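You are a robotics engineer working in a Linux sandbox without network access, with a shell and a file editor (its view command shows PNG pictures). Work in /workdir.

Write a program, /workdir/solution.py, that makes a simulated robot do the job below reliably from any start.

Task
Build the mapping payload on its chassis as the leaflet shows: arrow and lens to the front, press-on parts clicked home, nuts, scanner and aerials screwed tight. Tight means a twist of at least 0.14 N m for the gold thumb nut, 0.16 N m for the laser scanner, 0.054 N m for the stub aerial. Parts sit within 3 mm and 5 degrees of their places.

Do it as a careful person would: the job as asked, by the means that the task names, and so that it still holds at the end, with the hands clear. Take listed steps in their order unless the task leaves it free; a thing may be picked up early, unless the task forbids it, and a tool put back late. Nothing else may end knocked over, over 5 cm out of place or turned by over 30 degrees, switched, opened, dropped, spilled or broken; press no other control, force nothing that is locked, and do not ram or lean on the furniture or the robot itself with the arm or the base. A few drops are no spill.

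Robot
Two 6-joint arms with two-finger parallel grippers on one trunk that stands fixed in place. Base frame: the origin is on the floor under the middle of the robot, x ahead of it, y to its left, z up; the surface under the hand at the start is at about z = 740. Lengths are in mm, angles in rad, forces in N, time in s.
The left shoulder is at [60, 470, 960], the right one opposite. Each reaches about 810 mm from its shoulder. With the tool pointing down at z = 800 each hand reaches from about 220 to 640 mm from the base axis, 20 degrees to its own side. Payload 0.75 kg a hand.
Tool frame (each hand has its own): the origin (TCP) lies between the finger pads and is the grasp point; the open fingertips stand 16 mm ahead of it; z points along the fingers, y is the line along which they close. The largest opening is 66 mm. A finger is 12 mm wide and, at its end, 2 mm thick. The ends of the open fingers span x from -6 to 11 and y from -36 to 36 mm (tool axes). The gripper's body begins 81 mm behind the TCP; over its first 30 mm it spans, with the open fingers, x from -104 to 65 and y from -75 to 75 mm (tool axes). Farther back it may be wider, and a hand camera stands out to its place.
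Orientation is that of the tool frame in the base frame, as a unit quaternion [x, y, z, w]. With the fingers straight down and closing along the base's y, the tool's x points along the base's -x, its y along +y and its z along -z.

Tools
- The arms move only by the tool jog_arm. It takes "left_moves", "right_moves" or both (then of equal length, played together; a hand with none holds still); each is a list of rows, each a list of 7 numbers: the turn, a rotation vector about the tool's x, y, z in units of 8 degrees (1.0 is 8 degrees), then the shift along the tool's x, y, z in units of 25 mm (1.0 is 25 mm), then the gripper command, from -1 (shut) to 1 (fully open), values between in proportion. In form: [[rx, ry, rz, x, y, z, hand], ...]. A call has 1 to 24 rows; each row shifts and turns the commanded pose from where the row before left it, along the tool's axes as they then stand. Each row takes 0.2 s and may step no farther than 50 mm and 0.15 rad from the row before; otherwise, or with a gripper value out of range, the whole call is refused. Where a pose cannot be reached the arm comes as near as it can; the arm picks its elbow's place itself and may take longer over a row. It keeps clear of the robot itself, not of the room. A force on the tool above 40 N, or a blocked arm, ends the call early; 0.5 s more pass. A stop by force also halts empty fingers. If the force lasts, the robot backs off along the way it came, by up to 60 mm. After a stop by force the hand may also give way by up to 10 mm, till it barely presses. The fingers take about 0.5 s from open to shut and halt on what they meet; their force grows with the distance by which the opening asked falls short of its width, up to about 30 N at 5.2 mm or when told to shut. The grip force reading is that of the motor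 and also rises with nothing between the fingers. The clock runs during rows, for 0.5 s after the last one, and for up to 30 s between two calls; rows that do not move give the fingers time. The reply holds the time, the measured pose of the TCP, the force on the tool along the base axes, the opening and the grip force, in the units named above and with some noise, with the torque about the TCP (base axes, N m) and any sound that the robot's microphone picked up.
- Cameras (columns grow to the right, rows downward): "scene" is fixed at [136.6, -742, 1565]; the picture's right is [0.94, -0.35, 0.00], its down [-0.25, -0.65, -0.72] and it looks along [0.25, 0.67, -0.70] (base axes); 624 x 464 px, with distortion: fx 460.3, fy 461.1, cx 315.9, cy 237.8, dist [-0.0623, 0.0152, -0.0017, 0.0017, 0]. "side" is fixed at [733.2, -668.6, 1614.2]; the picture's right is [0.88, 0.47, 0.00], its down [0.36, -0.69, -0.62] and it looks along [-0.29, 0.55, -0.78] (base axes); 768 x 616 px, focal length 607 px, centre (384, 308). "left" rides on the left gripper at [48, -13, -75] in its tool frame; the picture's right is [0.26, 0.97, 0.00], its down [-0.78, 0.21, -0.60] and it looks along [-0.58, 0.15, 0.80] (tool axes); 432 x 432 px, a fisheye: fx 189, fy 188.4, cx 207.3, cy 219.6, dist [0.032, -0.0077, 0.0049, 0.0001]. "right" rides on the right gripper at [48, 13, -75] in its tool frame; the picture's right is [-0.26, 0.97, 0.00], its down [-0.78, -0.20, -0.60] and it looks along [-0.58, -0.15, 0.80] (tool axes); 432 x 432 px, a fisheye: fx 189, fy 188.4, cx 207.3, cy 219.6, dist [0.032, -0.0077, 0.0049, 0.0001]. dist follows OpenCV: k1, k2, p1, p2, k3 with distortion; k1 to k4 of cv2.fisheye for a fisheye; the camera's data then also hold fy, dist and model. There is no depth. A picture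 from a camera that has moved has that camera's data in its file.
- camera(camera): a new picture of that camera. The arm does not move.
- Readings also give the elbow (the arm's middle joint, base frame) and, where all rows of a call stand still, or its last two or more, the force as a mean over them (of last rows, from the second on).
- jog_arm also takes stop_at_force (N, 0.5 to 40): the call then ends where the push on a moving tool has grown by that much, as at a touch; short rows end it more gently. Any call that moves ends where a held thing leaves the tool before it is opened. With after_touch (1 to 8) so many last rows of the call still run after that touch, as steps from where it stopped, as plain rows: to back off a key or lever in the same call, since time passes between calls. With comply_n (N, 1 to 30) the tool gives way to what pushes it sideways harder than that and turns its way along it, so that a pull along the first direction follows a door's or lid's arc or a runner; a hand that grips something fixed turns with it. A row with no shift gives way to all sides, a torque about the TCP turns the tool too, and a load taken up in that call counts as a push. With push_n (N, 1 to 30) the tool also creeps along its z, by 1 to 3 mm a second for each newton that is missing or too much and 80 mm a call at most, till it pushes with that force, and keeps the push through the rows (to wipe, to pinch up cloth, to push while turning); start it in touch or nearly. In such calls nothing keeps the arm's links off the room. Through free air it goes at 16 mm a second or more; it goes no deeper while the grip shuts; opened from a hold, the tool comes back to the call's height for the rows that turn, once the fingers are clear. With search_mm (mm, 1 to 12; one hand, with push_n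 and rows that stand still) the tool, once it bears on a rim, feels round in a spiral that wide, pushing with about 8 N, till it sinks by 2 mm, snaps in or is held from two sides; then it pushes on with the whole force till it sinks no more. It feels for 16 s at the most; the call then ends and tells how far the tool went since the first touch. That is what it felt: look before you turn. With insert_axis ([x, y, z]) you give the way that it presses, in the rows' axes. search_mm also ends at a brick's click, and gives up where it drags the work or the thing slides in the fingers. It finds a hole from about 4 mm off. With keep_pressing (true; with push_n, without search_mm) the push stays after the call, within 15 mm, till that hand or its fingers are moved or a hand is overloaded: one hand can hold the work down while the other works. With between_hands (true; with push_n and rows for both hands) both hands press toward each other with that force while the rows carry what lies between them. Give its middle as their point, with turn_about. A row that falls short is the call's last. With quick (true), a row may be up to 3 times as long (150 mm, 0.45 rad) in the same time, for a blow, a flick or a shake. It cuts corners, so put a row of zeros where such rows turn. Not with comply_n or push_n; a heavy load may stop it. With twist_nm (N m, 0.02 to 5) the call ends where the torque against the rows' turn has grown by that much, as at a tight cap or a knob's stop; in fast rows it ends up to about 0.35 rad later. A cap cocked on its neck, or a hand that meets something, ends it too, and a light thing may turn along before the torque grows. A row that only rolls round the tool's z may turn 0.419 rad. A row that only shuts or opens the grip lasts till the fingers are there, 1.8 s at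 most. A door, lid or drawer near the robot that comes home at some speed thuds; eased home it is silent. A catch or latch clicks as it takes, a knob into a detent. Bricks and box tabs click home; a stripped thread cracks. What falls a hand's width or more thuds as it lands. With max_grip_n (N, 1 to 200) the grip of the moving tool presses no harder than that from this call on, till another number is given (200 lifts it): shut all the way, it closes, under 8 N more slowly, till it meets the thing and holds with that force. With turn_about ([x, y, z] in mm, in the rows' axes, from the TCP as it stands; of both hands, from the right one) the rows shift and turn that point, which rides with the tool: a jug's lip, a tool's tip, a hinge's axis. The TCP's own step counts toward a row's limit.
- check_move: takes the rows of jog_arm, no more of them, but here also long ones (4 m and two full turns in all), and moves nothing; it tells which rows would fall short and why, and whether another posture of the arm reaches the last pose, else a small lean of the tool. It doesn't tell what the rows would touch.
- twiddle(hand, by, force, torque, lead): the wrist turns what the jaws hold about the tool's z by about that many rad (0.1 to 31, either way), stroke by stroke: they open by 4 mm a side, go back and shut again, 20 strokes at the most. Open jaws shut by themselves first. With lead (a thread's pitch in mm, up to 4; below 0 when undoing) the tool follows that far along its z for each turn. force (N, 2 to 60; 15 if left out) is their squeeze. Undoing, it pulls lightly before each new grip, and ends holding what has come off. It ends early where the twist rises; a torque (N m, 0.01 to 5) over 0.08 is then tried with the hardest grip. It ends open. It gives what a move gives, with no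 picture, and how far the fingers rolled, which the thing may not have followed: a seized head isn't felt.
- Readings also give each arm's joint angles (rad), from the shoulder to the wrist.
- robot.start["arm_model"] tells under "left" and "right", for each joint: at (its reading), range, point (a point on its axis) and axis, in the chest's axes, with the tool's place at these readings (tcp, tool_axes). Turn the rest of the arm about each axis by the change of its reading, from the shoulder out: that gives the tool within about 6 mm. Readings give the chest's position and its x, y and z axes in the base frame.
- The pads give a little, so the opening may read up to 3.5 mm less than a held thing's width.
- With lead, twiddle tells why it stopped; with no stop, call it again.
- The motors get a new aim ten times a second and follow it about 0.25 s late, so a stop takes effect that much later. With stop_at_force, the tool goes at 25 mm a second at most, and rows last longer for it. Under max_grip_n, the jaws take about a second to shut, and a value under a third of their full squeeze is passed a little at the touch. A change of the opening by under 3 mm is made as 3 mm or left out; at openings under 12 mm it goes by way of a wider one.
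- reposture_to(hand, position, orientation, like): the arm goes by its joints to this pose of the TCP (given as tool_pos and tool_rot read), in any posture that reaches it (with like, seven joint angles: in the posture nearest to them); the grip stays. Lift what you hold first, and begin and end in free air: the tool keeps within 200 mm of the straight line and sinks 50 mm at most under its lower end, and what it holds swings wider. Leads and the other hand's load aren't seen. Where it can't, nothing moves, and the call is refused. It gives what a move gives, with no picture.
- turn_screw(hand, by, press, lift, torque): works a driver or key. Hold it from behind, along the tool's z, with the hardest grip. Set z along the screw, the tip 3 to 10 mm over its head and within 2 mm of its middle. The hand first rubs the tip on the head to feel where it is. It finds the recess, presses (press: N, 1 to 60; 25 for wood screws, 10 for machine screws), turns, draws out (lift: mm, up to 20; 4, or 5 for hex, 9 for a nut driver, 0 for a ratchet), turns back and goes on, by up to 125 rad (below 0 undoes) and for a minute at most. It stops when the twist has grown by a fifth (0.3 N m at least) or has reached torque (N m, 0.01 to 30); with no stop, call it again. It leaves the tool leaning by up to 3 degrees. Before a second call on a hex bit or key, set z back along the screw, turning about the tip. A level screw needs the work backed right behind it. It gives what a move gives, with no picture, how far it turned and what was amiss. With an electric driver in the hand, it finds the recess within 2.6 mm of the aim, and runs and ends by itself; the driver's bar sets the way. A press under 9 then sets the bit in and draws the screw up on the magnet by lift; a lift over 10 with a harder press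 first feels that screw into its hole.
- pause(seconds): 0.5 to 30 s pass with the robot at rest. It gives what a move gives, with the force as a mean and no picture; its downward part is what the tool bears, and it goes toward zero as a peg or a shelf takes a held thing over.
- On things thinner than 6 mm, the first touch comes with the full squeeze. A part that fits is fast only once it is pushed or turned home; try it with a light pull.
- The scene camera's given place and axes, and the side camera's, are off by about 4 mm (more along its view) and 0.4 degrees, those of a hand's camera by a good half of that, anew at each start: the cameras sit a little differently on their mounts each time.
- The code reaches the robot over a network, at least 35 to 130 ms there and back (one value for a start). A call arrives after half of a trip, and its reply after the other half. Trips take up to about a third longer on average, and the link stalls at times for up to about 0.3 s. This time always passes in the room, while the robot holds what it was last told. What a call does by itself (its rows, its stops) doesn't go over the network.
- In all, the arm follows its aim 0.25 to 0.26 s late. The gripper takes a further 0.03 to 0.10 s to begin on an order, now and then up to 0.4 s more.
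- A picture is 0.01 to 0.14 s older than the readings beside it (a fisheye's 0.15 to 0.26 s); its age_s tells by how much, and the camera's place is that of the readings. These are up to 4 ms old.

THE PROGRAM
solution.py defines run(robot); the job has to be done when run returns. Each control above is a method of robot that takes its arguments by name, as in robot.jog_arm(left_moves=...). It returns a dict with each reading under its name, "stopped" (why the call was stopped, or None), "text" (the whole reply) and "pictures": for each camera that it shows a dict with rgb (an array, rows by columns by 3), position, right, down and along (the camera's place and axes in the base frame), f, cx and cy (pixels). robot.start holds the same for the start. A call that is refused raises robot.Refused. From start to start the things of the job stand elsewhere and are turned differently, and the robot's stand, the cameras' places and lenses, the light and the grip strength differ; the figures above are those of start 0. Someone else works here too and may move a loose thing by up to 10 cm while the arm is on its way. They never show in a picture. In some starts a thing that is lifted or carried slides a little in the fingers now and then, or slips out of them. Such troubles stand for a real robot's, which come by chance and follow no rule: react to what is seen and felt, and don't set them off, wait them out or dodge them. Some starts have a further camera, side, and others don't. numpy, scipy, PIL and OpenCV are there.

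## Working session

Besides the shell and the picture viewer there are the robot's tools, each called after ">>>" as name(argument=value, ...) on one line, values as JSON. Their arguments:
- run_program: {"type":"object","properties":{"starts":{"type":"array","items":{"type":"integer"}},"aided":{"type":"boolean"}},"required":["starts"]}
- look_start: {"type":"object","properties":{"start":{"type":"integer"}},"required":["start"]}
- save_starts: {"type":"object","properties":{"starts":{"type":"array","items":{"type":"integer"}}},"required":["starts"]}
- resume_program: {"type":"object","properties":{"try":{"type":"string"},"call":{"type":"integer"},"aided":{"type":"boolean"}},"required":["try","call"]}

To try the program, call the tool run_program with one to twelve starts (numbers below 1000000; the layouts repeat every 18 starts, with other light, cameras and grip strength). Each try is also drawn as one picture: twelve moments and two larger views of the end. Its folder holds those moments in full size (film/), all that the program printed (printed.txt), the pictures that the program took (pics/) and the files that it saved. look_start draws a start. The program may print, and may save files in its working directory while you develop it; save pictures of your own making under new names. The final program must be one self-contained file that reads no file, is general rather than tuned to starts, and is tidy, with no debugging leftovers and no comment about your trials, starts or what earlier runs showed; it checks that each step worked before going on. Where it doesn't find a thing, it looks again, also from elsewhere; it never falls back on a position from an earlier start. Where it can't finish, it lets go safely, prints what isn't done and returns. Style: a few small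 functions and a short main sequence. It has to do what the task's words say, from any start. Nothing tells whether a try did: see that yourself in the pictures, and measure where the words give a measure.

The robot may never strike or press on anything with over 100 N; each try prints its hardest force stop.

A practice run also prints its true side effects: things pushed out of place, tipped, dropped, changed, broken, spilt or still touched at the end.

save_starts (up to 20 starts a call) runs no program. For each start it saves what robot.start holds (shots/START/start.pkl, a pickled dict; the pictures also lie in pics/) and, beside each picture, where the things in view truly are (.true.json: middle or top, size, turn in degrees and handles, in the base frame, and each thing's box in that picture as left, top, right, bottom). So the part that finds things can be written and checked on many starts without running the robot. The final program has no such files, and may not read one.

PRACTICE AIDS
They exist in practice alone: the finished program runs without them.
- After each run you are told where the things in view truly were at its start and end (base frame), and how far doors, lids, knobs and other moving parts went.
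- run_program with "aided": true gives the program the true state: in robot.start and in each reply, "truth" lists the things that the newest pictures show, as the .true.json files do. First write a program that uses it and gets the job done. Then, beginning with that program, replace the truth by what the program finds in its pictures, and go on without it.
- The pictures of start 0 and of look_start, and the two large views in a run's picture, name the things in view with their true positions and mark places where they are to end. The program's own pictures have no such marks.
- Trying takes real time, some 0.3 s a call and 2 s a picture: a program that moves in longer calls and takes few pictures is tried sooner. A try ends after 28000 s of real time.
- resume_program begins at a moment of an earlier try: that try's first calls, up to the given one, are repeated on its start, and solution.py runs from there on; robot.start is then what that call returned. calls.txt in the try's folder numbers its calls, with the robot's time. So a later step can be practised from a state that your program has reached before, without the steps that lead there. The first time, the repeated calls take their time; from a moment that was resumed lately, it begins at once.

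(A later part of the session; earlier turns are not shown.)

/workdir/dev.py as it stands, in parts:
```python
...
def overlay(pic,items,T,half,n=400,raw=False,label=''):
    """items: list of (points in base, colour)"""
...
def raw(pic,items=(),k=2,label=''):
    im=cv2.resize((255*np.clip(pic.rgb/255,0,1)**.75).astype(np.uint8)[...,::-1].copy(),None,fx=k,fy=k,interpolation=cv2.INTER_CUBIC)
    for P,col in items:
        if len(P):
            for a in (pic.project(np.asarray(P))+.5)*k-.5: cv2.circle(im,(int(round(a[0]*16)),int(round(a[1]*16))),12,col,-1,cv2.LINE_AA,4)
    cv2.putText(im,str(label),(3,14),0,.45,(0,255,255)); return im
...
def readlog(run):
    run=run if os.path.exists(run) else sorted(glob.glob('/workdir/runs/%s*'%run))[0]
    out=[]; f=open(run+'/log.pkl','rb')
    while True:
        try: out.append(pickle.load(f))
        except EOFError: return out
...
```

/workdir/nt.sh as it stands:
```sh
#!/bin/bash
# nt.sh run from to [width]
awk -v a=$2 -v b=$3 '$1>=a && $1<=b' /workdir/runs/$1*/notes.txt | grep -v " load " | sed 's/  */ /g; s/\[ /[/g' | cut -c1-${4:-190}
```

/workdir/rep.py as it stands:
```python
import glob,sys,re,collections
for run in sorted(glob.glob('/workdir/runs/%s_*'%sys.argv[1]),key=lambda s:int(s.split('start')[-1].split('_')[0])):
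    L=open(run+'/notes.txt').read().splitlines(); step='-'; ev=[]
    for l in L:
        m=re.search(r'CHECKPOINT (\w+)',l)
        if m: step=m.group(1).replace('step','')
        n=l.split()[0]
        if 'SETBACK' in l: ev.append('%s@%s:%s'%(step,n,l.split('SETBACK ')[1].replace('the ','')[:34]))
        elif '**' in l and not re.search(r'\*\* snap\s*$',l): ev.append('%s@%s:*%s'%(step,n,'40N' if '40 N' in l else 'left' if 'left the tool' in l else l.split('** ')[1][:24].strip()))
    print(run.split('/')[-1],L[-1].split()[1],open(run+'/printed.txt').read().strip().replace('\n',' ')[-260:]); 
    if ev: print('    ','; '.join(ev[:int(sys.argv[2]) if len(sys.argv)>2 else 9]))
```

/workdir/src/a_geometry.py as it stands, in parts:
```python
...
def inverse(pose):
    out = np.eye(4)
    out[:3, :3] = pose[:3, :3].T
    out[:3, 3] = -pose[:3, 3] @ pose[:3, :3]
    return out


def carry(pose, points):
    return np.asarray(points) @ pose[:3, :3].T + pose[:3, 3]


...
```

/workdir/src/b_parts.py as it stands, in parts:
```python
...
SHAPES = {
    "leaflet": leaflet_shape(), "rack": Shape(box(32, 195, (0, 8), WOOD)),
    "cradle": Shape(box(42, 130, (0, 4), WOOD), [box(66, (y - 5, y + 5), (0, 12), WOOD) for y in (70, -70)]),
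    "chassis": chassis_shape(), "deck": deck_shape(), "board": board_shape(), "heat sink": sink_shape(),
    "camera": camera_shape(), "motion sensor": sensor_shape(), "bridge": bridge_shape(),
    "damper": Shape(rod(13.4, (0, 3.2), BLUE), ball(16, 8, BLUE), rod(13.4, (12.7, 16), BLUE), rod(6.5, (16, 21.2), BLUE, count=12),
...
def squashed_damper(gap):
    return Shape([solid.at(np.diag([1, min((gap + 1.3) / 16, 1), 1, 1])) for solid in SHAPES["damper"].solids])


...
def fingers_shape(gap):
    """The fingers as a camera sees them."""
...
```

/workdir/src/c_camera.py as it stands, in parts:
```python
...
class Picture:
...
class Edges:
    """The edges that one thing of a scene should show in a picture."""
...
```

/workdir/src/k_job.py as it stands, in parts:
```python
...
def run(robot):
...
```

>>> run_program(starts=[2,4,5,8,9,11,13,16,17], aided=true)

```text
start 2: the program ran to its end; ended at 1738 s after 1198 calls; force stops 1, the hardest at 40 N; side effects: none; picture: runs/029_start2/film.png
truly, at the start (base frame, mm): sensor deck middle [559.0, 369.0, 779.0], turned 92.0 degrees; red heat sink middle [270.0, 201.0, 749.0], turned -88.0 degrees; orange motion sensor middle [477.0, 432.0, 750.0], turned 46.0 degrees; blue bridge middle [515.0, -225.0, 767.0], turned -17.0 degrees; blue damper middle [604.0, 188.0, 748.0], turned -56.0 degrees; blue damper middle [316.0, 40.0, 748.0], turned -49.0 degrees; blue damper middle [226.0, 288.0, 748.0], turned -71.0 degrees; blue damper middle [575.0, -96.0, 748.0], turned 69.0 degrees; computer board middle [448.0, 141.0, 748.0], turned -138.0 degrees; small fan middle [473.0, 236.0, 746.0], turned -163.0 degrees; white camera middle [384.0, -285.0, 751.0], turned -112.0 degrees; gold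 thumb nut middle [317.0, -286.0, 746.0], turned -103.0 degrees; gold thumb nut middle [331.0, -359.0, 746.0], turned 157.0 degrees; laser scanner middle [529.0, -458.0, 766.0], turned -96.0 degrees; red data drive middle [240.0, -28.0, 746.0], turned 117.0 degrees; stub aerial middle [472.0, -351.0, 787.0], turned -90.0 degrees
truly, at the end (base frame, mm): sensor deck middle [455.0, -50.0, 814.0], turned -90.0 degrees; red heat sink middle [456.0, -50.0, 805.0], turned 90.0 degrees; orange motion sensor middle [455.0, 29.0, 796.0], turned -90.0 degrees; blue bridge middle [455.0, -50.0, 813.0], turned 90.0 degrees; blue damper middle [436.0, 46.0, 777.0], turned 69.0 degrees; blue damper middle [474.0, 46.0, 777.0], turned 79.0 degrees; blue damper middle [436.0, -146.0, 777.0], turned -179.0 degrees; blue damper middle [474.0, -146.0, 777.0], turned -60.0 degrees; computer board middle [455.0, -50.0, 795.0], turned -90.0 degrees; small fan middle [456.0, -50.0, 816.0], turned -180.0 degrees; white camera middle [447.0, -128.0, 801.0], turned -90.0 degrees; gold thumb nut middle [455.0, -106.0, 839.0], turned -52.0 degrees; gold thumb nut middle [338.0, -299.0, 746.0], turned 157.0 degrees; laser scanner middle [529.0, -458.0, 766.0], turned -96.0 degrees; red data drive middle [240.0, -28.0, 746.0], turned 117.0 degrees; stub aerial middle [472.0, -351.0, 787.0], turned -90.0 degrees
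FAILED at 11 nut
setbacks [('damper', 1), ('nut', 2), ('nut', 6)] clicks 0 cpu 56

start 4: the program ran to its end; ended at 2974 s after 1897 calls; force stops 1, the hardest at 40 N; side effects: none; picture: runs/029_start4/film.png
truly, at the start (base frame, mm): sensor deck middle [601.0, 413.0, 780.0], turned 104.0 degrees; red heat sink middle [299.0, 46.0, 749.0], turned -67.0 degrees; orange motion sensor middle [433.0, 177.0, 750.0], turned 42.0 degrees; blue bridge middle [605.0, -198.0, 767.0], turned 15.0 degrees; blue damper middle [248.0, 115.0, 748.0], turned 93.0 degrees; blue damper middle [383.0, 193.0, 748.0], turned -128.0 degrees; blue damper middle [474.0, 162.0, 748.0], turned -79.0 degrees; blue damper middle [353.0, -23.0, 748.0], turned 70.0 degrees; computer board middle [421.0, 278.0, 748.0], turned 91.0 degrees; small fan middle [433.0, 360.0, 746.0], turned 145.0 degrees; white camera middle [292.0, -371.0, 751.0], turned 159.0 degrees; gold thumb nut middle [573.0, -291.0, 746.0], turned -115.0 degrees; gold thumb nut middle [437.0, -343.0, 746.0], turned -127.0 degrees; laser scanner middle [556.0, -424.0, 766.0], turned -93.0 degrees; red data drive middle [474.0, -166.0, 746.0], turned 43.0 degrees; stub aerial middle [522.0, -301.0, 787.0], turned -90.0 degrees
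truly, at the end (base frame, mm): sensor deck middle [505.0, 0.0, 814.0], turned -90.0 degrees; red heat sink middle [505.0, -1.0, 805.0], turned -90.0 degrees; orange motion sensor middle [505.0, 78.0, 796.0], turned -90.0 degrees; blue bridge middle [505.0, -1.0, 813.0], turned 90.0 degrees; blue damper middle [524.0, -96.0, 777.0], turned -121.0 degrees; blue damper middle [486.0, -96.0, 777.0], turned 136.0 degrees; blue damper middle [524.0, 96.0, 777.0], turned 119.0 degrees; blue damper middle [486.0, 96.0, 777.0], turned -106.0 degrees; computer board middle [505.0, 0.0, 795.0], turned 90.0 degrees; small fan middle [505.0, -1.0, 816.0], turned 0.0 degrees; white camera middle [497.0, -78.0, 801.0], turned -90.0 degrees; gold thumb nut middle [505.0, 56.0, 839.0], turned -163.0 degrees; gold thumb nut middle [505.0, -56.0, 839.0], turned -29.0 degrees; laser scanner middle [505.0, -1.0, 858.0], turned -62.0 degrees; red data drive middle [451.0, 0.0, 788.0], turned 90.0 degrees; stub aerial middle [563.0, 62.0, 810.0], turned -138.0 degrees
setbacks [('heat sink', 1), ('damper', 1), ('nut', 1), ('marker', 1)] clicks 0 cpu 82

start 5: the program ran to its end; ended at 989 s after 568 calls; force stops 0; side effects: none; picture: runs/029_start5/film.png
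truly, at the start (base frame, mm): sensor deck middle [631.0, 209.0, 774.0], turned -177.0 degrees; red heat sink middle [307.0, 165.0, 749.0], turned -165.0 degrees; orange motion sensor middle [383.0, 324.0, 750.0], turned -22.0 degrees; blue bridge middle [580.0, -388.0, 767.0], turned 177.0 degrees; blue damper middle [563.0, 376.0, 748.0], turned -157.0 degrees; blue damper middle [479.0, 286.0, 748.0], turned 4.0 degrees; blue damper middle [353.0, 283.0, 748.0], turned 11.0 degrees; blue damper middle [286.0, -111.0, 748.0], turned -52.0 degrees; computer board middle [304.0, 4.0, 748.0], turned -106.0 degrees; small fan middle [591.0, 463.0, 746.0], turned 144.0 degrees; white camera middle [547.0, -208.0, 751.0], turned 30.0 degrees; gold thumb nut middle [431.0, -270.0, 746.0], turned -97.0 degrees; gold thumb nut middle [337.0, -372.0, 746.0], turned -96.0 degrees; laser scanner middle [496.0, -502.0, 766.0], turned -126.0 degrees; red data drive middle [373.0, -248.0, 746.0], turned 0.0 degrees; stub aerial middle [472.0, -351.0, 787.0], turned -90.0 degrees
truly, at the end (base frame, mm): sensor deck middle [631.0, 209.0, 774.0], turned -177.0 degrees; red heat sink middle [307.0, 165.0, 749.0], turned -165.0 degrees; orange motion sensor middle [383.0, 324.0, 750.0], turned -22.0 degrees; blue bridge middle [580.0, -388.0, 767.0], turned 177.0 degrees; blue damper middle [310.0, -99.0, 748.0], turned 175.0 degrees; blue damper middle [474.0, 46.0, 777.0], turned 105.0 degrees; blue damper middle [436.0, 46.0, 777.0], turned 109.0 degrees; blue damper middle [291.0, -108.0, 748.0], turned 37.0 degrees; computer board middle [304.0, 4.0, 748.0], turned -106.0 degrees; small fan middle [591.0, 463.0, 746.0], turned 144.0 degrees; white camera middle [547.0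, -208.0, 751.0], turned 30.0 degrees; gold thumb nut middle [431.0, -270.0, 746.0], turned -97.0 degrees; gold thumb nut middle [337.0, -372.0, 746.0], turned -96.0 degrees; laser scanner middle [496.0, -502.0, 766.0], turned -126.0 degrees; red data drive middle [373.0, -248.0, 746.0], turned 0.0 degrees; stub aerial middle [472.0, -351.0, 787.0], turned -90.0 degrees
FAILED at 2 damper
setbacks [('damper', 6), ('damper', 5)] clicks 0 cpu 44

start 8: the program ran to its end; ended at 973 s after 712 calls; force stops 0; side effects: none; picture: runs/029_start8/film.png
truly, at the start (base frame, mm): sensor deck middle [528.0, 402.0, 783.0], turned 92.0 degrees; red heat sink middle [424.0, 345.0, 749.0], turned 40.0 degrees; orange motion sensor middle [342.0, 450.0, 750.0], turned -161.0 degrees; blue bridge middle [714.0, -199.0, 767.0], turned 96.0 degrees; blue damper middle [421.0, 257.0, 748.0], turned -148.0 degrees; blue damper middle [316.0, 79.0, 748.0], turned 31.0 degrees; blue damper middle [345.0, -62.0, 748.0], turned 153.0 degrees; blue damper middle [337.0, 28.0, 748.0], turned -119.0 degrees; computer board middle [573.0, 122.0, 748.0], turned -62.0 degrees; small fan middle [629.0, 325.0, 746.0], turned 52.0 degrees; white camera middle [585.0, -204.0, 751.0], turned -148.0 degrees; gold thumb nut middle [437.0, -113.0, 746.0], turned -77.0 degrees; gold thumb nut middle [534.0, -326.0, 746.0], turned 24.0 degrees; laser scanner middle [330.0, -317.0, 766.0], turned -115.0 degrees; red data drive middle [411.0, -196.0, 746.0], turned -174.0 degrees; stub aerial middle [472.0, -251.0, 787.0], turned -90.0 degrees
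truly, at the end (base frame, mm): sensor deck middle [455.0, 50.0, 814.0], turned -90.0 degrees; red heat sink middle [455.0, 50.0, 805.0], turned 90.0 degrees; orange motion sensor middle [454.0, 129.0, 796.0], turned -90.0 degrees; blue bridge middle [240.0, 37.0, 757.0], turned -177.0 degrees; blue damper middle [474.0, 146.0, 777.0], turned 107.0 degrees; blue damper middle [436.0, -46.0, 777.0], turned -150.0 degrees; blue damper middle [474.0, -46.0, 777.0], turned -126.0 degrees; blue damper middle [436.0, 146.0, 777.0], turned 88.0 degrees; computer board middle [455.0, 50.0, 795.0], turned -90.0 degrees; small fan middle [455.0, 50.0, 816.0], turned 0.0 degrees; white camera middle [447.0, -28.0, 801.0], turned -90.0 degrees; gold thumb nut middle [437.0, -113.0, 746.0], turned -77.0 degrees; gold thumb nut middle [534.0, -326.0, 746.0], turned 24.0 degrees; laser scanner middle [330.0, -317.0, 766.0], turned -115.0 degrees; red data drive middle [411.0, -196.0, 746.0], turned -174.0 degrees; stub aerial middle [472.0, -251.0, 787.0], turned -90.0 degrees
FAILED at 10 bridge
setbacks [('bridge', 8), ('damper', 2)] clicks 0 cpu 52

start 9: the program ran to its end; ended at 2365 s after 1500 calls; force stops 2, the hardest at 42 N; side effects: none; picture: runs/029_start9/film.png
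truly, at the start (base frame, mm): sensor deck middle [600.0, 335.0, 783.0], turned -90.0 degrees; red heat sink middle [429.0, 576.0, 749.0], turned -131.0 degrees; orange motion sensor middle [301.0, 84.0, 750.0], turned -80.0 degrees; blue bridge middle [319.0, -365.0, 767.0], turned 96.0 degrees; blue damper middle [720.0, 309.0, 748.0], turned 157.0 degrees; blue damper middle [688.0, 249.0, 748.0], turned -25.0 degrees; blue damper middle [364.0, 393.0, 748.0], turned 21.0 degrees; blue damper middle [646.0, 136.0, 748.0], turned -92.0 degrees; computer board middle [497.0, 260.0, 748.0], turned 143.0 degrees; small fan middle [450.0, 342.0, 746.0], turned -70.0 degrees; white camera middle [386.0, -58.0, 751.0], turned 80.0 degrees; gold thumb nut middle [497.0, -176.0, 746.0], turned -72.0 degrees; gold thumb nut middle [358.0, -157.0, 746.0], turned 63.0 degrees; laser scanner middle [457.0, -357.0, 766.0], turned -62.0 degrees; red data drive middle [687.0, -179.0, 746.0], turned -94.0 degrees; stub aerial middle [522.0, -251.0, 787.0], turned -90.0 degrees
truly, at the end (base frame, mm): sensor deck middle [505.0, 50.0, 814.0], turned -90.0 degrees; red heat sink middle [505.0, 50.0, 805.0], turned -90.0 degrees; orange motion sensor middle [504.0, 129.0, 796.0], turned -90.0 degrees; blue bridge middle [319.0, -365.0, 767.0], turned 96.0 degrees; blue damper middle [524.0, -46.0, 777.0], turned 179.0 degrees; blue damper middle [486.0, -46.0, 777.0], turned 170.0 degrees; blue damper middle [524.0, 146.0, 777.0], turned -166.0 degrees; computer board middle [505.0, 50.0, 795.0], turned 90.0 degrees; small fan middle [505.0, 50.0, 816.0], turned 90.0 degrees; white camera middle [497.0, -28.0, 801.0], turned -90.0 degrees; gold thumb nut middle [497.0,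 -176.0, 746.0], turned -72.0 degrees; gold thumb nut middle [358.0, -157.0, 746.0], turned 63.0 degrees; laser scanner middle [457.0, -357.0, 766.0], turned -62.0 degrees; red data drive middle [687.0, -179.0, 746.0], turned -94.0 degrees; stub aerial middle [522.0, -251.0, 787.0], turned -90.0 degrees; marker ball middle [383.0, 35.0, 751.0], turned 7.0 degrees
FAILED at 10 bridge
setbacks [('bridge', 8), ('motion sensor', 1), ('camera', 3), ('damper', 1), ('damper', 3), ('damper', 1)] clicks 0 cpu 107

start 11: the program ran to its end; ended at 652 s after 440 calls; force stops 11, the hardest at 45 N; side effects: none; picture: runs/029_start11/film.png
truly, at the start (base frame, mm): sensor deck middle [619.0, 170.0, 780.0], turned -42.0 degrees; red heat sink middle [431.0, 30.0, 749.0], turned 9.0 degrees; orange motion sensor middle [290.0, 63.0, 750.0], turned -26.0 degrees; blue bridge middle [604.0, -391.0, 767.0], turned -54.0 degrees; blue damper middle [293.0, 105.0, 748.0], turned 20.0 degrees; blue damper middle [523.0, -2.0, 748.0], turned -64.0 degrees; blue damper middle [410.0, 141.0, 748.0], turned 70.0 degrees; blue damper middle [288.0, -199.0, 748.0], turned 160.0 degrees; computer board middle [357.0, 254.0, 748.0], turned 120.0 degrees; small fan middle [580.0, -31.0, 746.0], turned -50.0 degrees; white camera middle [510.0, -599.0, 751.0], turned 90.0 degrees; gold thumb nut middle [302.0, -407.0, 746.0], turned -58.0 degrees; gold thumb nut middle [438.0, -390.0, 746.0], turned -84.0 degrees; laser scanner middle [333.0, -478.0, 766.0], turned -96.0 degrees; red data drive middle [389.0, -356.0, 746.0], turned 6.0 degrees; stub aerial middle [472.0, -451.0, 787.0], turned -90.0 degrees
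truly, at the end (base frame, mm): sensor deck middle [619.0, 170.0, 780.0], turned -42.0 degrees; red heat sink middle [371.0, 53.0, 749.0], turned 3.0 degrees; orange motion sensor middle [290.0, 63.0, 750.0], turned -26.0 degrees; blue bridge middle [604.0, -391.0, 767.0], turned -54.0 degrees; blue damper middle [474.0, -246.0, 777.0], turned -119.0 degrees; blue damper middle [436.0, -246.0, 777.0], turned 105.0 degrees; blue damper middle [474.0, -54.0, 777.0], turned 89.0 degrees; blue damper middle [436.0, -54.0, 777.0], turned -24.0 degrees; computer board middle [357.0, 254.0, 748.0], turned 120.0 degrees; small fan middle [580.0, -31.0, 746.0], turned -50.0 degrees; white camera middle [510.0, -599.0, 751.0], turned 90.0 degrees; gold thumb nut middle [302.0, -407.0, 746.0], turned -58.0 degrees; gold thumb nut middle [438.0, -390.0, 746.0], turned -84.0 degrees; laser scanner middle [333.0, -478.0, 766.0], turned -96.0 degrees; red data drive middle [389.0, -356.0, 746.0], turned 6.0 degrees; stub aerial middle [472.0, -451.0, 787.0], turned -90.0 degrees
FAILED at 4 deck
setbacks [('deck', 8), ('damper', 1)] clicks 0 cpu 34

start 13: the program ran to its end; ended at 1550 s after 994 calls; force stops 1, the hardest at 40 N; side effects: none; picture: runs/029_start13/film.png
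truly, at the start (base frame, mm): sensor deck middle [550.0, 235.0, 783.0], turned -90.0 degrees; red heat sink middle [338.0, -56.0, 749.0], turned 63.0 degrees; orange motion sensor middle [445.0, 420.0, 750.0], turned -5.0 degrees; blue bridge middle [567.0, -165.0, 767.0], turned -82.0 degrees; blue damper middle [324.0, 86.0, 748.0], turned -132.0 degrees; blue damper middle [366.0, 208.0, 748.0], turned 82.0 degrees; blue damper middle [399.0, 131.0, 748.0], turned -154.0 degrees; blue damper middle [405.0, 242.0, 748.0], turned 54.0 degrees; computer board middle [375.0, 358.0, 748.0], turned 178.0 degrees; small fan middle [268.0, 323.0, 746.0], turned -15.0 degrees; white camera middle [354.0, -249.0, 751.0], turned -6.0 degrees; gold thumb nut middle [445.0, -278.0, 746.0], turned -61.0 degrees; gold thumb nut middle [318.0, -296.0, 746.0], turned -119.0 degrees; laser scanner middle [284.0, -470.0, 766.0], turned 91.0 degrees; red data drive middle [469.0, -587.0, 746.0], turned -63.0 degrees; stub aerial middle [472.0, -351.0, 787.0], turned -90.0 degrees
truly, at the end (base frame, mm): sensor deck middle [455.0, -50.0, 814.0], turned -90.0 degrees; red heat sink middle [455.0, -50.0, 805.0], turned 90.0 degrees; orange motion sensor middle [455.0, 30.0, 796.0], turned -90.0 degrees; blue bridge middle [455.0, -49.0, 813.0], turned -90.0 degrees; blue damper middle [436.0, 46.0, 777.0], turned 81.0 degrees; blue damper middle [474.0, -146.0, 777.0], turned 147.0 degrees; blue damper middle [474.0, 46.0, 777.0], turned 74.0 degrees; blue damper middle [436.0, -146.0, 777.0], turned 135.0 degrees; computer board middle [455.0, -50.0, 795.0], turned -90.0 degrees; small fan middle [455.0, -50.0, 816.0], turned 90.0 degrees; white camera middle [447.0, -128.0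, 801.0], turned -89.0 degrees; gold thumb nut middle [445.0, -278.0, 746.0], turned -61.0 degrees; gold thumb nut middle [455.0, -106.0, 839.0], turned -17.0 degrees; laser scanner middle [284.0, -470.0, 766.0], turned 91.0 degrees; red data drive middle [469.0, -587.0, 746.0], turned -63.0 degrees; stub aerial middle [472.0, -351.0, 787.0], turned -90.0 degrees
FAILED at 11 nut
setbacks [('bridge', 1), ('damper', 2), ('nut', 3), ('nut', 5)] clicks 0 cpu 59

start 16: the program ran to its end; ended at 3091 s after 1934 calls; force stops 0; side effects: none; picture: runs/029_start16/film.png
truly, at the start (base frame, mm): sensor deck middle [731.0, 248.0, 777.0], turned -10.0 degrees; red heat sink middle [412.0, 366.0, 749.0], turned 50.0 degrees; orange motion sensor middle [522.0, 331.0, 750.0], turned 124.0 degrees; blue bridge middle [683.0, -146.0, 767.0], turned -48.0 degrees; blue damper middle [439.0, 225.0, 748.0], turned 5.0 degrees; blue damper middle [463.0, 71.0, 748.0], turned -76.0 degrees; blue damper middle [588.0, 131.0, 748.0], turned -137.0 degrees; blue damper middle [615.0, 410.0, 748.0], turned 115.0 degrees; computer board middle [383.0, 80.0, 748.0], turned 167.0 degrees; small fan middle [522.0, 421.0, 746.0], turned -117.0 degrees; white camera middle [725.0, -330.0, 751.0], turned -89.0 degrees; gold thumb nut middle [533.0, -318.0, 746.0], turned -80.0 degrees; gold thumb nut middle [534.0, -395.0, 746.0], turned -112.0 degrees; laser scanner middle [402.0, -397.0, 766.0], turned 28.0 degrees; red data drive middle [642.0, -264.0, 746.0], turned -130.0 degrees; stub aerial middle [572.0, -351.0, 787.0], turned -90.0 degrees
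truly, at the end (base frame, mm): sensor deck middle [555.0, -50.0, 814.0], turned -90.0 degrees; red heat sink middle [555.0, -50.0, 805.0], turned 90.0 degrees; orange motion sensor middle [556.0, 28.0, 796.0], turned -90.0 degrees; blue bridge middle [555.0, -50.0, 813.0], turned -90.0 degrees; blue damper middle [536.0, 46.0, 777.0], turned -174.0 degrees; blue damper middle [574.0, -146.0, 777.0], turned -87.0 degrees; blue damper middle [574.0, 46.0, 777.0], turned 106.0 degrees; blue damper middle [536.0, -146.0, 777.0], turned -136.0 degrees; computer board middle [555.0, -50.0, 795.0], turned 90.0 degrees; small fan middle [555.0, -50.0, 816.0], turned -90.0 degrees; white camera middle [547.0, -128.0, 801.0], turned -90.0 degrees; gold thumb nut middle [555.0, -106.0, 839.0], turned -38.0 degrees; gold thumb nut middle [555.0, 6.0, 839.0], turned 118.0 degrees; laser scanner middle [555.0, -50.0, 858.0], turned 175.0 degrees; red data drive middle [501.0, -50.0, 788.0], turned 90.0 degrees; stub aerial middle [572.0, -351.0, 787.0], turned -90.0 degrees
FAILED at 16 marker
setbacks [('bridge', 1), ('damper', 3), ('nut', 5), ('marker', 2), ('marker', 8)] clicks 0 cpu 96

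start 17: the program ran to its end; ended at 1261 s after 819 calls; force stops 0; side effects: mp deck is still touched; picture: runs/029_start17/film.png
truly, at the start (base frame, mm): sensor deck middle [659.0, 197.0, 783.0], turned 93.0 degrees; red heat sink middle [455.0, 186.0, 749.0], turned 11.0 degrees; orange motion sensor middle [552.0, 118.0, 750.0], turned 12.0 degrees; blue bridge middle [632.0, -198.0, 767.0], turned -175.0 degrees; blue damper middle [550.0, 316.0, 748.0], turned -168.0 degrees; blue damper middle [349.0, 130.0, 748.0], turned -61.0 degrees; blue damper middle [387.0, 256.0, 748.0], turned 95.0 degrees; blue damper middle [424.0, 47.0, 748.0], turned 16.0 degrees; computer board middle [550.0, 189.0, 748.0], turned -61.0 degrees; small fan middle [519.0, 368.0, 746.0], turned 110.0 degrees; white camera middle [432.0, -508.0, 751.0], turned -140.0 degrees; gold thumb nut middle [395.0, -285.0, 746.0], turned -109.0 degrees; gold thumb nut middle [503.0, -292.0, 746.0], turned 99.0 degrees; laser scanner middle [413.0, -378.0, 766.0], turned -93.0 degrees; red data drive middle [669.0, -417.0, 746.0], turned -164.0 degrees; stub aerial middle [572.0, -351.0, 787.0], turned -90.0 degrees
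truly, at the end (base frame, mm): sensor deck middle [247.0, -25.0, 822.0], turned -46.0 degrees; red heat sink middle [455.0, 186.0, 749.0], turned 11.0 degrees; orange motion sensor middle [552.0, 118.0, 750.0], turned 12.0 degrees; blue bridge middle [632.0, -198.0, 767.0], turned -175.0 degrees; blue damper middle [536.0, -146.0, 777.0], turned 93.0 degrees; blue damper middle [536.0, 46.0, 777.0], turned 141.0 degrees; blue damper middle [574.0, -146.0, 777.0], turned -33.0 degrees; blue damper middle [574.0, 46.0, 777.0], turned 117.0 degrees; computer board middle [550.0, 189.0, 748.0], turned -61.0 degrees; small fan middle [519.0, 368.0, 746.0], turned 110.0 degrees; white camera middle [432.0, -508.0, 751.0], turned -140.0 degrees; gold thumb nut middle [395.0, -285.0, 746.0], turned -109.0 degrees; gold thumb nut middle [503.0, -292.0, 746.0], turned 99.0 degrees; laser scanner middle [413.0, -378.0, 766.0], turned -93.0 degrees; red data drive middle [669.0, -417.0, 746.0], turned -164.0 degrees; stub aerial middle [572.0, -351.0, 787.0], turned -90.0 degrees
FAILED at 4 deck
setbacks [('deck', 8), ('damper', 2)] clicks 0 cpu 69
```

```bash
cd /workdir; python3 rep.py 029
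```

```text
029_start2 1731s FAILED at 11 nut setbacks [('damper', 1), ('nut', 2), ('nut', 6)] clicks 0 cpu 56
     1@240:damper does not go in; 1@289:*pop; 11@788:*left; 11@788:right arm was held up; 11@804:*left; 11@804:right arm was held up; 11@825:*left; 11@825:right arm was held up; 11@844:*left
029_start4 2962s setbacks [('heat sink', 1), ('damper', 1), ('nut', 1), ('marker', 1)] clicks 0 cpu 82
     1@217:damper does not go in; 6@546:heat sink is not yet home; 11@760:nut is not where it was; 16@1492:*40N; 16@1529:marker does not go in
029_start5 979s FAILED at 2 damper setbacks [('damper', 6), ('damper', 5)] clicks 0 cpu 44
     1@150:damper is nowhere to be seen; 1@198:damper is nowhere to be seen; 1@246:damper is nowhere to be seen; 2@355:damper is nowhere to be seen; 2@403:damper is nowhere to be seen; 2@451:damper is nowhere to be seen; 2@491:fingers do not get round damper; 2@509:fingers do not get round damper; 2@527:fingers do not get round damper
029_start8 964s FAILED at 10 bridge setbacks [('bridge', 8), ('damper', 2)] clicks 0 cpu 52
     1@128:damper is not where it was; 1@236:damper does not go in; 10@664:bridge did not stay as it was put; 10@670:there is no way to grip bridge; 10@676:there is no way to grip bridge; 10@682:there is no way to grip bridge; 10@688:there is no way to grip bridge; 10@694:there is no way to grip bridge; 10@700:there is no way to grip bridge
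029_start9 2360s FAILED at 10 bridge setbacks [('bridge', 8), ('motion sensor', 1), ('camera', 3), ('damper', 1), ('damper', 3), ('damper', 1)] clicks 0 cpu 107
     0@89:*None stopped in row 5 (l; 1@144:fingers do not get round damper; 1@163:fingers do not get round damper; 1@181:fingers do not get round damper; 1@298:damper does not go in; 2@464:*40N; 2@480:damper does not go in; 8@828:camera is nowhere to be seen; 8@884:camera is nowhere to be seen
029_start11 647s FAILED at 4 deck setbacks [('deck', 8), ('damper', 1)] clicks 0 cpu 34
     0@114:*40N; 0@156:*40N; 0@157:*40N; 0@157:left arm was held up; 4@406:*None stopped in row 10 (; 4@406:left arm was held up; 4@411:*40N; 4@411:left arm was held up; 4@414:*40N
029_start13 1542s FAILED at 11 nut setbacks [('bridge', 1), ('damper', 2), ('nut', 3), ('nut', 5)] clicks 0 cpu 59
     2@308:damper does not go in; 2@374:*40N; 2@374:right arm was held up; 7@612:*pop; 10@730:fingers do not get round bridge; 11@787:fingers do not get round nut; 11@795:nut is not where it was; 11@813:nut is not where it was; 11@917:*left
029_start16 3086s FAILED at 16 marker setbacks [('bridge', 1), ('damper', 3), ('nut', 5), ('marker', 2), ('marker', 8)] clicks 0 cpu 96
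     1@129:fingers do not get round damper; 1@146:fingers do not get round damper; 1@163:fingers do not get round damper; 10@698:bridge is not yet home; 12@1042:nut does not go in; 12@1068:fingers missed nut; 12@1077:nut is not where it was; 12@1092:fingers missed nut; 12@1115:right arm was held up
029_start17 1250s FAILED at 4 deck setbacks [('deck', 8), ('damper', 2)] clicks 0 cpu 69
     2@219:*pop; 3@354:damper does not go in; 3@459:damper does not go in; 4@537:deck did not stay as it was put; 4@588:deck is nowhere to be seen; 4@639:deck is not where it was; 4@692:deck is nowhere to be seen; 4@741:deck is nowhere to be seen; 4@792:deck is not where it was
```

```bash
cd /workdir && ./nt.sh 029_start2 135 245 210 | grep -v "CHECK" | cut -c1-230
```

```text
143 250s sweep -0.13 (-2.2 -0.4 8.9) (-2.5 -0.2 8.2) (-2.4 -0.2 8.2) (-2.3 -0.4 8.2) (-1.3 -0.7 8.2) (-0.4 -0.9 8.3) (0.8 -1.2 8.3) (2.0 -1.5 8.0) (3.5 -1.9 8.2) False False
146 253s look 0.54 0.57 [-3.33 0.07 20.43] TRUE [434 41 797] d[3 3 0] yaw -62(77) tilt 1(1) foot 786
158 264s sweep 2.26 (-2.1 0.5 8.9) (-2.2 0.8 8.5) (-2.5 1.1 8.0) (-2.1 0.9 7.5) (-1.1 0.5 7.3) (-0.5 0.4 7.2) (1.3 0.2 7.1) (2.2 0.0 7.3) (2.9 0.1 7.2) (4.9 -0.3 7.4) False False
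161 267s look 0.50 0.57 [-3.55 -2.7 16.13] TRUE [436 39 793] d[3 3 0] yaw -61(76) tilt 0(1) foot 782
173 277s sweep -2.02 (-4.2 -1.9 7.6) (-4.4 -1.5 7.1) (-4.0 -1.8 6.7) (-2.5 -2.3 6.5) (-0.3 -2.9 6.5) (0.5 -3.0 6.5) (1.7 -3.2 6.6) (1.8 -3.2 6.6) (2.5 -3.2 6.5) (3.7 -3.1 6.8) False False
176 280s look 0.46 0.56 [-7.75 0.78 15.51] TRUE [431 38 792] d[3 3 0] yaw -61(76) tilt 0(0) foot 781
189 291s sweep 0.37 (-2.5 -0.2 9.3) (-3.2 0.3 8.1) (-2.9 0.0 7.3) (-2.2 -0.3 7.1) (-0.1 -1.0 7.0) (0.0 -1.0 7.0) (0.9 -1.2 7.1) (2.0 -1.4 7.1) (3.1 -1.2 7.1) (4.0 -1.5 7.0) (4.6 -1.6 7.2) False False
192 294s look 0.46 0.55 [-7.74 -0.87 14.67] TRUE [432 37 791] d[3 3 0] yaw -61(76) tilt 1(0) foot 780
206 306s sweep -0.10 (-3.4 -1.1 9.7) (-4.0 -0.3 8.7) (-4.0 -0.2 8.3) (-2.8 -0.7 7.7) (-0.9 -1.0 8.2) (-0.2 -1.2 8.2) (0.6 -1.4 8.1) (1.4 -1.3 8.0) (2.2 -1.3 8.2) (3.3 -1.4 8.3) (4.2 -1.6 7.9) (5.2 -1.4 8.1) Fal
209 309s look 0.47 0.57 [-6.55 3.37 13.86] TRUE [430 41 791] d[2 2 0] yaw -60(75) tilt 0(0) foot 779
223 321s sweep 3.43 (-2.4 2.8 9.1) (-3.2 3.6 8.8) (-2.9 3.4 8.5) (-2.7 3.3 8.1) (-2.3 3.1 7.7) (-1.7 3.1 7.7) (-0.4 2.6 7.7) (0.2 2.7 7.7) (2.0 2.5 7.9) (2.9 2.4 7.8) (3.6 2.4 7.8) (4.5 2.3 7.7) False False
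226 324s look 0.44 0.56 [-8.34 -3.96 15.12] TRUE [434 35 792] d[3 2 0] yaw -60(75) tilt 0(0) foot 781
239 335s sweep -3.16 (-2.8 -4.9 9.3) (-3.1 -4.5 8.3) (-2.4 -4.5 8.1) (-1.7 -4.6 8.1) (-1.7 -4.6 8.1) (-0.7 -4.8 8.2) (0.1 -4.7 8.2) (1.6 -4.9 8.2) (3.0 -5.1 8.2) (3.6 -5.2 8.2) (5.3 -5.1 8.2) False False
240 336s SETBACK the damper does not go in
```

```bash
cd /workdir && ./nt.sh 029_start2 108 135 210; ./nt.sh 029_start2 241 300 150| grep -v "push"; grep -h "PLAN damper" runs/029_*/notes.txt | grep True | wc -l; for s in 4 8 9 13 17; do echo == $s; grep -B40 "does not go in" runs/029_start$s/notes.txt | grep -E "sweep" | sed -n '1p;4p' | cut -c1-170; done
```

```text
113 210s inspect damper 15.07 0.49 TRUE [575 -96 748] d[5 1 0] yaw 69(0) tilt 90(90) foot 740
113 210s PLAN damper 2.91 right True [0.15 0.39 -0.91] [-0.24 0.88 -0.42] [438.57 46.11 766.21]
124 227s at damper right miss [0.59 0.42 1.13] q 0.56
127 230s held 0.52 [-0.5 -0.33 -0.66 0.35 1.16 0.2 ] gap 12.00 of 16
130 239s look 0.53 0.57 [-8.99 -0.47 28.9 ] TRUE [432 37 806] d[2 2 0] yaw -62(77) tilt 1(1) foot 794
132 241s look 0.49 0.57 [-5.22 -0.56 15.85] TRUE [434 39 793] d[2 3 0] yaw -62(77) tilt 1(1) foot 781
248 348s set down [0.38 -0.01 -0.17 0.17 0.18 0.15]
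252 352s lies 0.45 TRUE [302 -160 748] d[2 -2 2] yaw -37(-88) tilt 92(65) foot 736
258 367s inspect damper 9.70 0.49 TRUE [604 188 748] d[4 -1 0] yaw -56(-1) tilt 90(90) foot 740
258 367s PLAN damper 2.24 left True [0.35 -0.53 -0.77] [0. -0.77 -0.64] [438.68 46.37 766.22]
269 383s at damper left miss [0.94 -0.45 2.76] q 0.41
272 386s held 0.45 [0.58 0.21 -2.14 -0.14 2.31 -0.16] gap 11.80 of 16
275 395s look 0.51 0.24 [-8.01 0.47 26.76] TRUE [431 51 803] d[3 2 1] yaw 67(113) tilt 2(1) foot 792
277 397s look 0.50 0.21 [-8.64 -0.62 13.07] TRUE [430 51 790] d[3 1 0] yaw 67(113) tilt 2(0) foot 779
285 404s sweep 0.07 (-1.9 0.2 6.1) (-1.9 0.3 6.3) (-1.8 0.3 6.3) (-0.9 0.5 5.7) (-0.6 0.5 5.2) (-0.6 0.8 1.8) False False
286 404s look 0.51 0.22 [-1.63 0.15 1.58] TRUE [436 46 778] d[2 2 0] yaw 68(112) tilt 1(1) foot 767
288 407s ** snap 
289 408s ** pop 
292 412s look 0.50 0.40 [-0.49 0.02 1.55] TRUE [436 46 778] d[3 1 0] yaw 70(110) tilt 0(0) foot 767
292 412s misfit 0.56 1.55 TRUE [436 46 778] d[3 1 0] yaw 70(110) tilt 0(0) foot 767
300 425s ** snap 
56
== 4
128 220s sweep -0.50 (-2.1 0.7 5.8) (-2.1 1.1 5.6) (-2.0 1.2 5.5) (-2.1 1.3 3.2) False False
166 254s sweep 0.18 (-4.2 1.2 6.9) (-4.1 1.1 7.0) (-3.9 1.1 7.0) (-3.6 1.3 7.1) (-2.4 1.6 6.1) (-1.7 2.2 5.6) (-1.8 2.2 2.5) False False
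== 8
162 263s sweep 0.07 (-2.7 1.5 4.1) (-2.5 1.5 2.4) False False
196 292s sweep 1.10 (-3.6 1.8 5.4) (-3.5 1.7 5.4) (-3.1 1.7 5.2) (-2.8 1.6 2.3) False False
== 9
211 379s sweep -0.50 (-2.3 0.5 6.4) (-1.9 0.7 6.3) (-1.1 1.0 5.6) (-1.2 1.0 2.6) False False
245 413s sweep 0.68 (-2.3 1.9 4.1) False False
== 13
208 350s sweep 0.11 (-0.4 -0.3 9.1) (-0.6 -0.2 9.2) (-0.6 -0.2 9.3) (-0.6 -0.2 9.3) (-0.4 -0.2 9.3) (-0.4 -0.2 9.2) (-0.1 -0.2 9.3) (1.0 -0.0 9.3) (2.0 0.4 9.3) (2.3 0.5 
255 396s sweep 0.12 (-0.2 0.5 8.9) (-0.3 0.5 9.0) (-0.2 0.5 9.0) (-0.3 0.5 9.0) (-0.1 0.5 9.0) (-0.1 0.5 9.0) (-0.0 0.5 8.9) (0.7 0.5 9.2) (1.9 0.2 9.0) (3.1 0.5 8.9) (4.
== 17
282 457s sweep -0.50 (-2.8 0.3 5.2) (-2.3 0.4 5.0) (-2.2 0.6 3.7) (-1.0 0.7 1.8) False False
313 486s sweep 0.10 (-4.5 1.3 4.7) False False
```

```bash
cd /workdir && ./nt.sh 029_start4 112 140 150 | grep -v CHECK; ./nt.sh 029_start8 146 175 150;  ./nt.sh 029_start13 186 210 150
```

```text
114 200s at damper left miss [-0.21 -0.22 0.91] q 0.54
117 203s held 0.61 [0.34 0.06 -2.39 -0.06 -0.54 -0.04] gap 11.30 of 16
120 212s look 0.52 0.37 [-7.44 0.56 29.92] TRUE [481 99 806] d[3 1 0] yaw 106(74) tilt 1(1) foot 795
122 214s look 0.49 0.37 [-5.35 0.16 15.21] TRUE [482 97 791] d[3 1 1] yaw 106(74) tilt 1(1) foot 780
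128 220s sweep -0.50 (-2.1 0.7 5.8) (-2.1 1.1 5.6) (-2.0 1.2 5.5) (-2.1 1.3 3.2) False False
130 222s sink [-0.97 1.36 2.4 ] [-7.39 3.54 9.97]
131 222s look 0.48 0.36 [-2.11 2.04 2.09] TRUE [486 96 778] d[3 1 1] yaw 106(74) tilt 2(1) foot 767
134 225s look 0.51 0.41 [-7.77 2.83 14.13] TRUE [482 100 790] d[3 2 1] yaw 106(74) tilt 1(1) foot 779
138 229s sweep 1.74 (-2.3 2.4 4.3) (-2.2 2.3 2.5) False False
139 229s look 0.49 0.38 [-2.97 2.3 2.15] TRUE [486 96 778] d[3 2 1] yaw 106(74) tilt 2(1) foot 767
150 246s at damper left miss [-0.31 -0.92 0.83] q 0.63
153 249s held 0.65 [0.42 0.02 -0.26 -0.67 -0.44 0.19] gap 11.20 of 16
156 256s look 0.54 0.48 [-8.22 1.94 32.08] TRUE [432 149 808] d[3 4 1] yaw 109(70) tilt 1(3) foot 797
158 258s look 0.56 0.45 [-7.46 1.12 13.26] TRUE [432 149 789] d[3 3 1] yaw 109(71) tilt 2(1) foot 778
162 263s sweep 0.07 (-2.7 1.5 4.1) (-2.5 1.5 2.4) False False
163 263s look 0.53 0.45 [-3.24 2.33 2.2 ] TRUE [436 147 778] d[3 3 1] yaw 110(70) tilt 3(1) foot 767
166 266s look 0.55 0.43 [-6.18 2.89 13.89] TRUE [434 149 790] d[3 4 0] yaw 110(70) tilt 3(0) foot 778
171 271s sweep 1.30 (-3.3 1.6 5.0) (-2.9 1.6 4.5) (-3.0 1.4 2.2) False False
172 271s look 0.53 0.42 [-3.34 2.12 2.28] TRUE [436 147 778] d[3 3 1] yaw 110(70) tilt 3(1) foot 767
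175 273s look 0.55 0.42 [-5.66 -0.39 15.65] TRUE [432 146 792] d[4 4 0] yaw 110(70) tilt 3(0) foot 780
187 322s at damper right miss [-0. 1.08 -0.23] q 0.37
190 325s held 0.45 [-0.89 -0.16 -9.83 -3.94 -1.97 0.14] gap 11.50 of 16
193 335s look 0.58 0.40 [-6.39 -0.17 31.18] TRUE [470 -150 807] d[-5 -1 1] yaw -156(66) tilt 2(2) foot 796
195 337s look 0.62 0.33 [-7.14 0.27 14.48] TRUE [470 -150 791] d[-6 -1 0] yaw -156(66) tilt 3(0) foot 779
208 350s sweep 0.11 (-0.4 -0.3 9.1) (-0.6 -0.2 9.2) (-0.6 -0.2 9.3) (-0.6 -0.2 9.3) (-0.4 -0.2 9.3) (-0.4 -0.2 9.2) (-0.1 -0.2 9.3) (1.0 -0.0 9.3) (2.
```

```bash
cd /workdir && cat > fv.py <<'EOF'
"""fv.py run:n[:kind] ...: overlays of fits (red before, green after)"""
from dev import *
import dev
ims=[]; logs={}; o=dict(a.split('=') for a in sys.argv[1:] if '=' in a)
for a in [a for a in sys.argv[1:] if '=' not in a]:
    run,n,*kind=a.split(':'); log=logs[run]=logs.get(run) or readlog(run)
    ix=[i for i,r in enumerate(log) if r['what']=='fit' and (not kind or r['kind'].startswith(kind[0]))]
    i=min(ix[::-1],key=lambda i:abs((log[i]['shot'] or log[i]['n'])-int(n))); r=log[i]
    c=[x for x in log[:i] if x['what']=='camera' and x['n']==r['shot']][-1]; pic=Picture(c['reply']['pictures'][r['side']]); items=[]
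    for col,cam,T in (((0,0,255),r['cam0'],r['before']),((0,255,0),r['cam'],r['after']))[int(o.get('after',0)):]:
        sc=[(SHAPES[k],p) for k,p in r['things']]+[(fingers_shape(round(r['gap']*2)/2),r['tool'])]; j=r['index'] if r['index']>=0 else len(sc)-1
        sc[j]=(squashed_damper(max(round(r['gap']),9)) if r['kind']=='damper' and r['gap']<16 else sc[j][0],T); pic.pose=cam; e=Edges(pic,sc,j,150)
        items.append((carry(r['cam']@inverse(cam)@T,e.points),col))
    sh=sc[j][0]
    ims.append(overlay(pic,[] if 'bare' in o else items,carry(r['after'],sh.centre),float(o.get('half',0)) or sh.radius*1.5+8,int(o.get('n',300)),label='%s:%d %s q%.2f s%.0f'%(run.split('start')[-1],r['shot'],r['kind'],r['q'] or 0,r['surprise'])))
cols=min(int(o.get('c',4)),len(ims)); ims+=[0*ims[0]]*(-len(ims)%cols)
cv2.imwrite('v/m.png',np.vstack([np.hstack(ims[i:i+cols]) for i in range(0,len(ims),cols)]))
EOF
python3 fv.py 029_start4:121:damper 029_start4:131:damper 029_start4:131:chassis 029_start8:163:damper 029_start2:132:damper 029_start2:146:damper 029_start13:197:damper 029_start8:163:chassis
```

```text
(no output)
```

View /workdir/v/m.png

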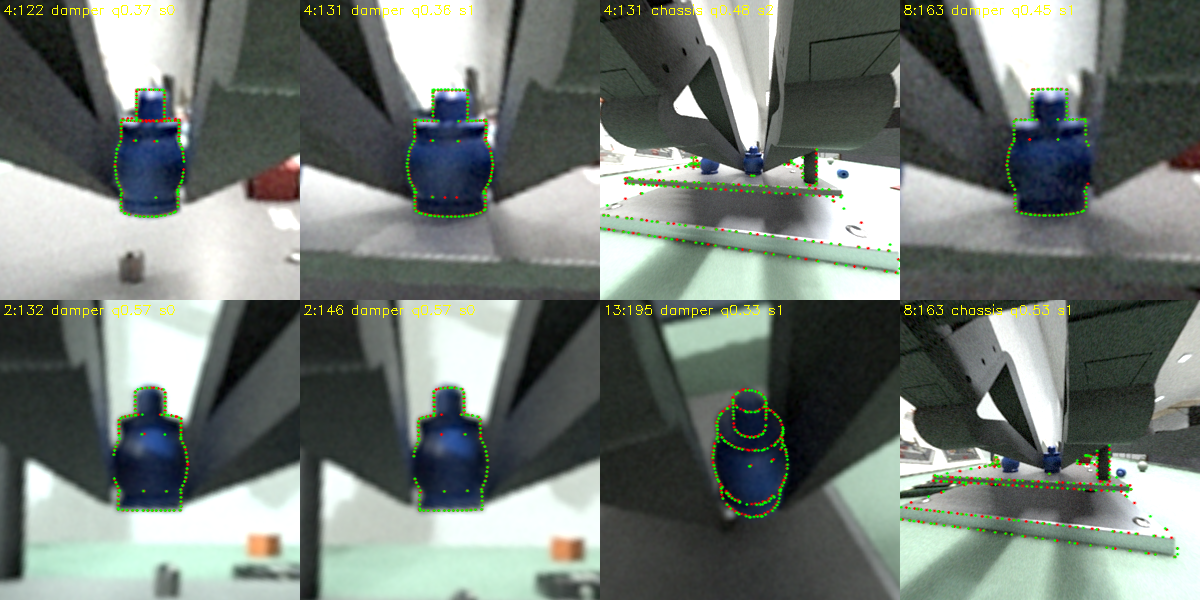

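```bash
cd /workdir && ./nt.sh 029_start9 127 190 170 | head -12; echo; ./nt.sh 029_start16 112 190 170 | grep -v sweep| head -16; echo; ./nt.sh 029_start13 160 187 170; echo; grep -E "stock damper" runs/029_start5/notes.txt | cut -c1-150; ./nt.sh 029_start5 100 160 150
```

```text
128 232s look 0.50 0.59 [-1.08 0.27 0.99] TRUE [524 146 777] d[2 -2 1] yaw -166(16) tilt 0(0) foot 766
128 232s misfit 1.27 0.99 TRUE [524 146 777] d[2 -2 1] yaw -166(16) tilt 0(0) foot 766
129 232s look 0.50 0.57 [-0.03 -0.02 0.22] TRUE [524 146 777] d[3 -3 0] yaw -166(16) tilt 0(0) foot 766
129 232s CHECKPOINT step1 call 129
133 240s inspect damper 30.26 0.63 TRUE [688 249 748] d[5 -5 0] yaw -25(0) tilt 90(90) foot 740
133 240s PLAN damper 4.39 left True [0.58 -0.27 -0.77] [-0.2 -0.74 -0.64] [489.22 142.89 765.98]
144 260s at damper left miss [6.45 -1.33 13.86] q 0.61
144 260s SETBACK the fingers do not get round the damper
151 274s inspect damper 11.00 0.59 TRUE [688 249 748] d[4 -4 1] yaw -25(-0) tilt 90(90) foot 740
151 274s PLAN damper 4.52 left True [0.58 -0.27 -0.77] [0.74 -0.2 -0.64] [489.26 142.87 765.95]
163 295s at damper left miss [3.47 -0.87 7.99] q 0.57
163 295s SETBACK the fingers do not get round the damper

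113 201s look 0.55 0.64 [-0.64 0.04 0.74] TRUE [574 46 777] d[-2 -4 0] yaw 102(107) tilt 0(2) foot 766
113 201s misfit 1.24 0.74 TRUE [574 46 777] d[-2 -4 0] yaw 102(107) tilt 0(2) foot 766
114 201s look 0.55 0.63 [-0.03 -0.06 0.16] TRUE [574 46 777] d[-1 -5 0] yaw 102(108) tilt 0(0) foot 766
114 201s CHECKPOINT step1 call 114
118 208s inspect damper 37.88 0.57 TRUE [463 71 748] d[-1 -4 0] yaw -76(-0) tilt 90(90) foot 740
118 208s PLAN damper 4.17 left True [0.14 -0.56 -0.82] [0.79 -0.22 -0.57] [534.93 41.75 766.01]
129 223s at damper left miss [1.72 -1.3 8.57] q 0.60
129 223s SETBACK the fingers do not get round the damper
135 235s inspect damper 36.87 0.59 TRUE [463 71 748] d[-1 -4 0] yaw -76(-0) tilt 90(90) foot 740
135 235s PLAN damper 4.00 left True [0.12 -0.48 -0.87] [0.84 -0.23 -0.5 ] [534.93 41.75 766.01]
146 254s at damper left miss [2.08 -0.94 8.48] q 0.72
146 254s SETBACK the fingers do not get round the damper
152 266s inspect damper 36.41 0.60 TRUE [463 71 748] d[-1 -4 0] yaw -76(-1) tilt 90(90) foot 740
152 266s PLAN damper 4.45 left True [0.13 -0.55 -0.82] [0.79 -0.22 -0.57] [534.95 41.74 766. ]
163 285s at damper left miss [1.86 -1.65 8.43] q 0.62
163 285s SETBACK the fingers do not get round the damper

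162 279s at damper left miss [-0.57 0.81 0.7 ] q 0.61
165 282s held 0.56 [0.49 0.07 -1.65 -0.03 0.17 -0.13] gap 12.00 of 16
170 293s set down [-0.17 -0.99 1.48 -0.57 0.03 -0.05]
174 297s lies 0.61 TRUE [244 -3 751] d[-4 2 0] yaw 28(106) tilt 0(0) foot 740
174 297s PLAN damper 0.57 right True [-0.34 0. -0.94] [0.34 -0. -0.94] [469.74 -146.8 766.07]
187 322s at damper right miss [-0. 1.08 -0.23] q 0.37

64 122s stock damper  [ 278.98 -112.62  748.01] TRUE [ 286 -111  748] d[-7 -2  0] yaw -52(1) tilt 90(90) foot 740
64 122s stock damper  [475.51 284.41 747.9 ] TRUE [479 286 748] d[-3 -2  0] yaw 4(-1) tilt 90(90) foot 740
64 122s stock damper  [349.09 281.72 747.96] TRUE [353 283 748] d[-4 -1  0] yaw 11(2) tilt 90(90) foot 740
64 122s stock damper  [554.13 372.01 747.88] TRUE [563 376 748] d[-9 -4  0] yaw -157(-178) tilt 90(90) foot 740
104 195s inspect damper -3.19 0 TRUE [286 -111 748] d[-7 -2 0] yaw -52(1) tilt 90(90) foot 740
110 202s search damper 160 4.93 [286.56 -121.45 748. ]
114 207s inspect damper -2.73 0 TRUE [286 -111 748] d[-7 -3 0] yaw -52(7) tilt 90(90) foot 740
146 267s search damper inf 26.11 [285.46 -119.46 748. ]
150 275s inspect damper -4.16 0 TRUE [286 -111 748] d[-8 -1 0] yaw -52(7) tilt 90(90) foot 740
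150 275s search damper inf -6.04 [458.52 49.67 786.09]
150 275s SETBACK the damper is nowhere to be seen
158 284s search damper 160 7.67 [286.56 -121.63 748. ]
```

```bash
cd /workdir && cat > pv.py <<'EOF'
"""pv.py run:n ... [k=1]: raw pictures of camera calls"""
from dev import *
o=dict(a.split('=') for a in sys.argv[1:] if '=' in a); ims=[]; logs={}
for a in [a for a in sys.argv[1:] if '=' not in a]:
    run,n=a.split(':'); cams=logs[run]=logs.get(run) or [r for r in readlog(run) if r['what']=='camera']
    c=min(cams,key=lambda r:abs(r['n']-int(n))); side=c['args']['camera']; p=Picture(c['reply']['pictures'][side])
    if 'orig' in o: p.rgb=np.float32(c['reply']['pictures'][side]['rgb'])
    ims.append(raw(p,k=float(o.get('k',.85)),label='%s:%d %s'%(run.split('start')[-1],c['n'],side)))
cols=min(int(o.get('c',4)),len(ims)); ims+=[0*ims[0]]*(-len(ims)%cols)
cv2.imwrite('v/m.png',np.vstack([np.hstack(ims[i:i+cols]) for i in range(0,len(ims),cols)]))
EOF
python3 pv.py 029_start9:144 029_start16:129 029_start13:187 029_start13:190 029_start5:102 029_start5:104 029_start5:114 029_start5:150
```

```text
(no output)
```

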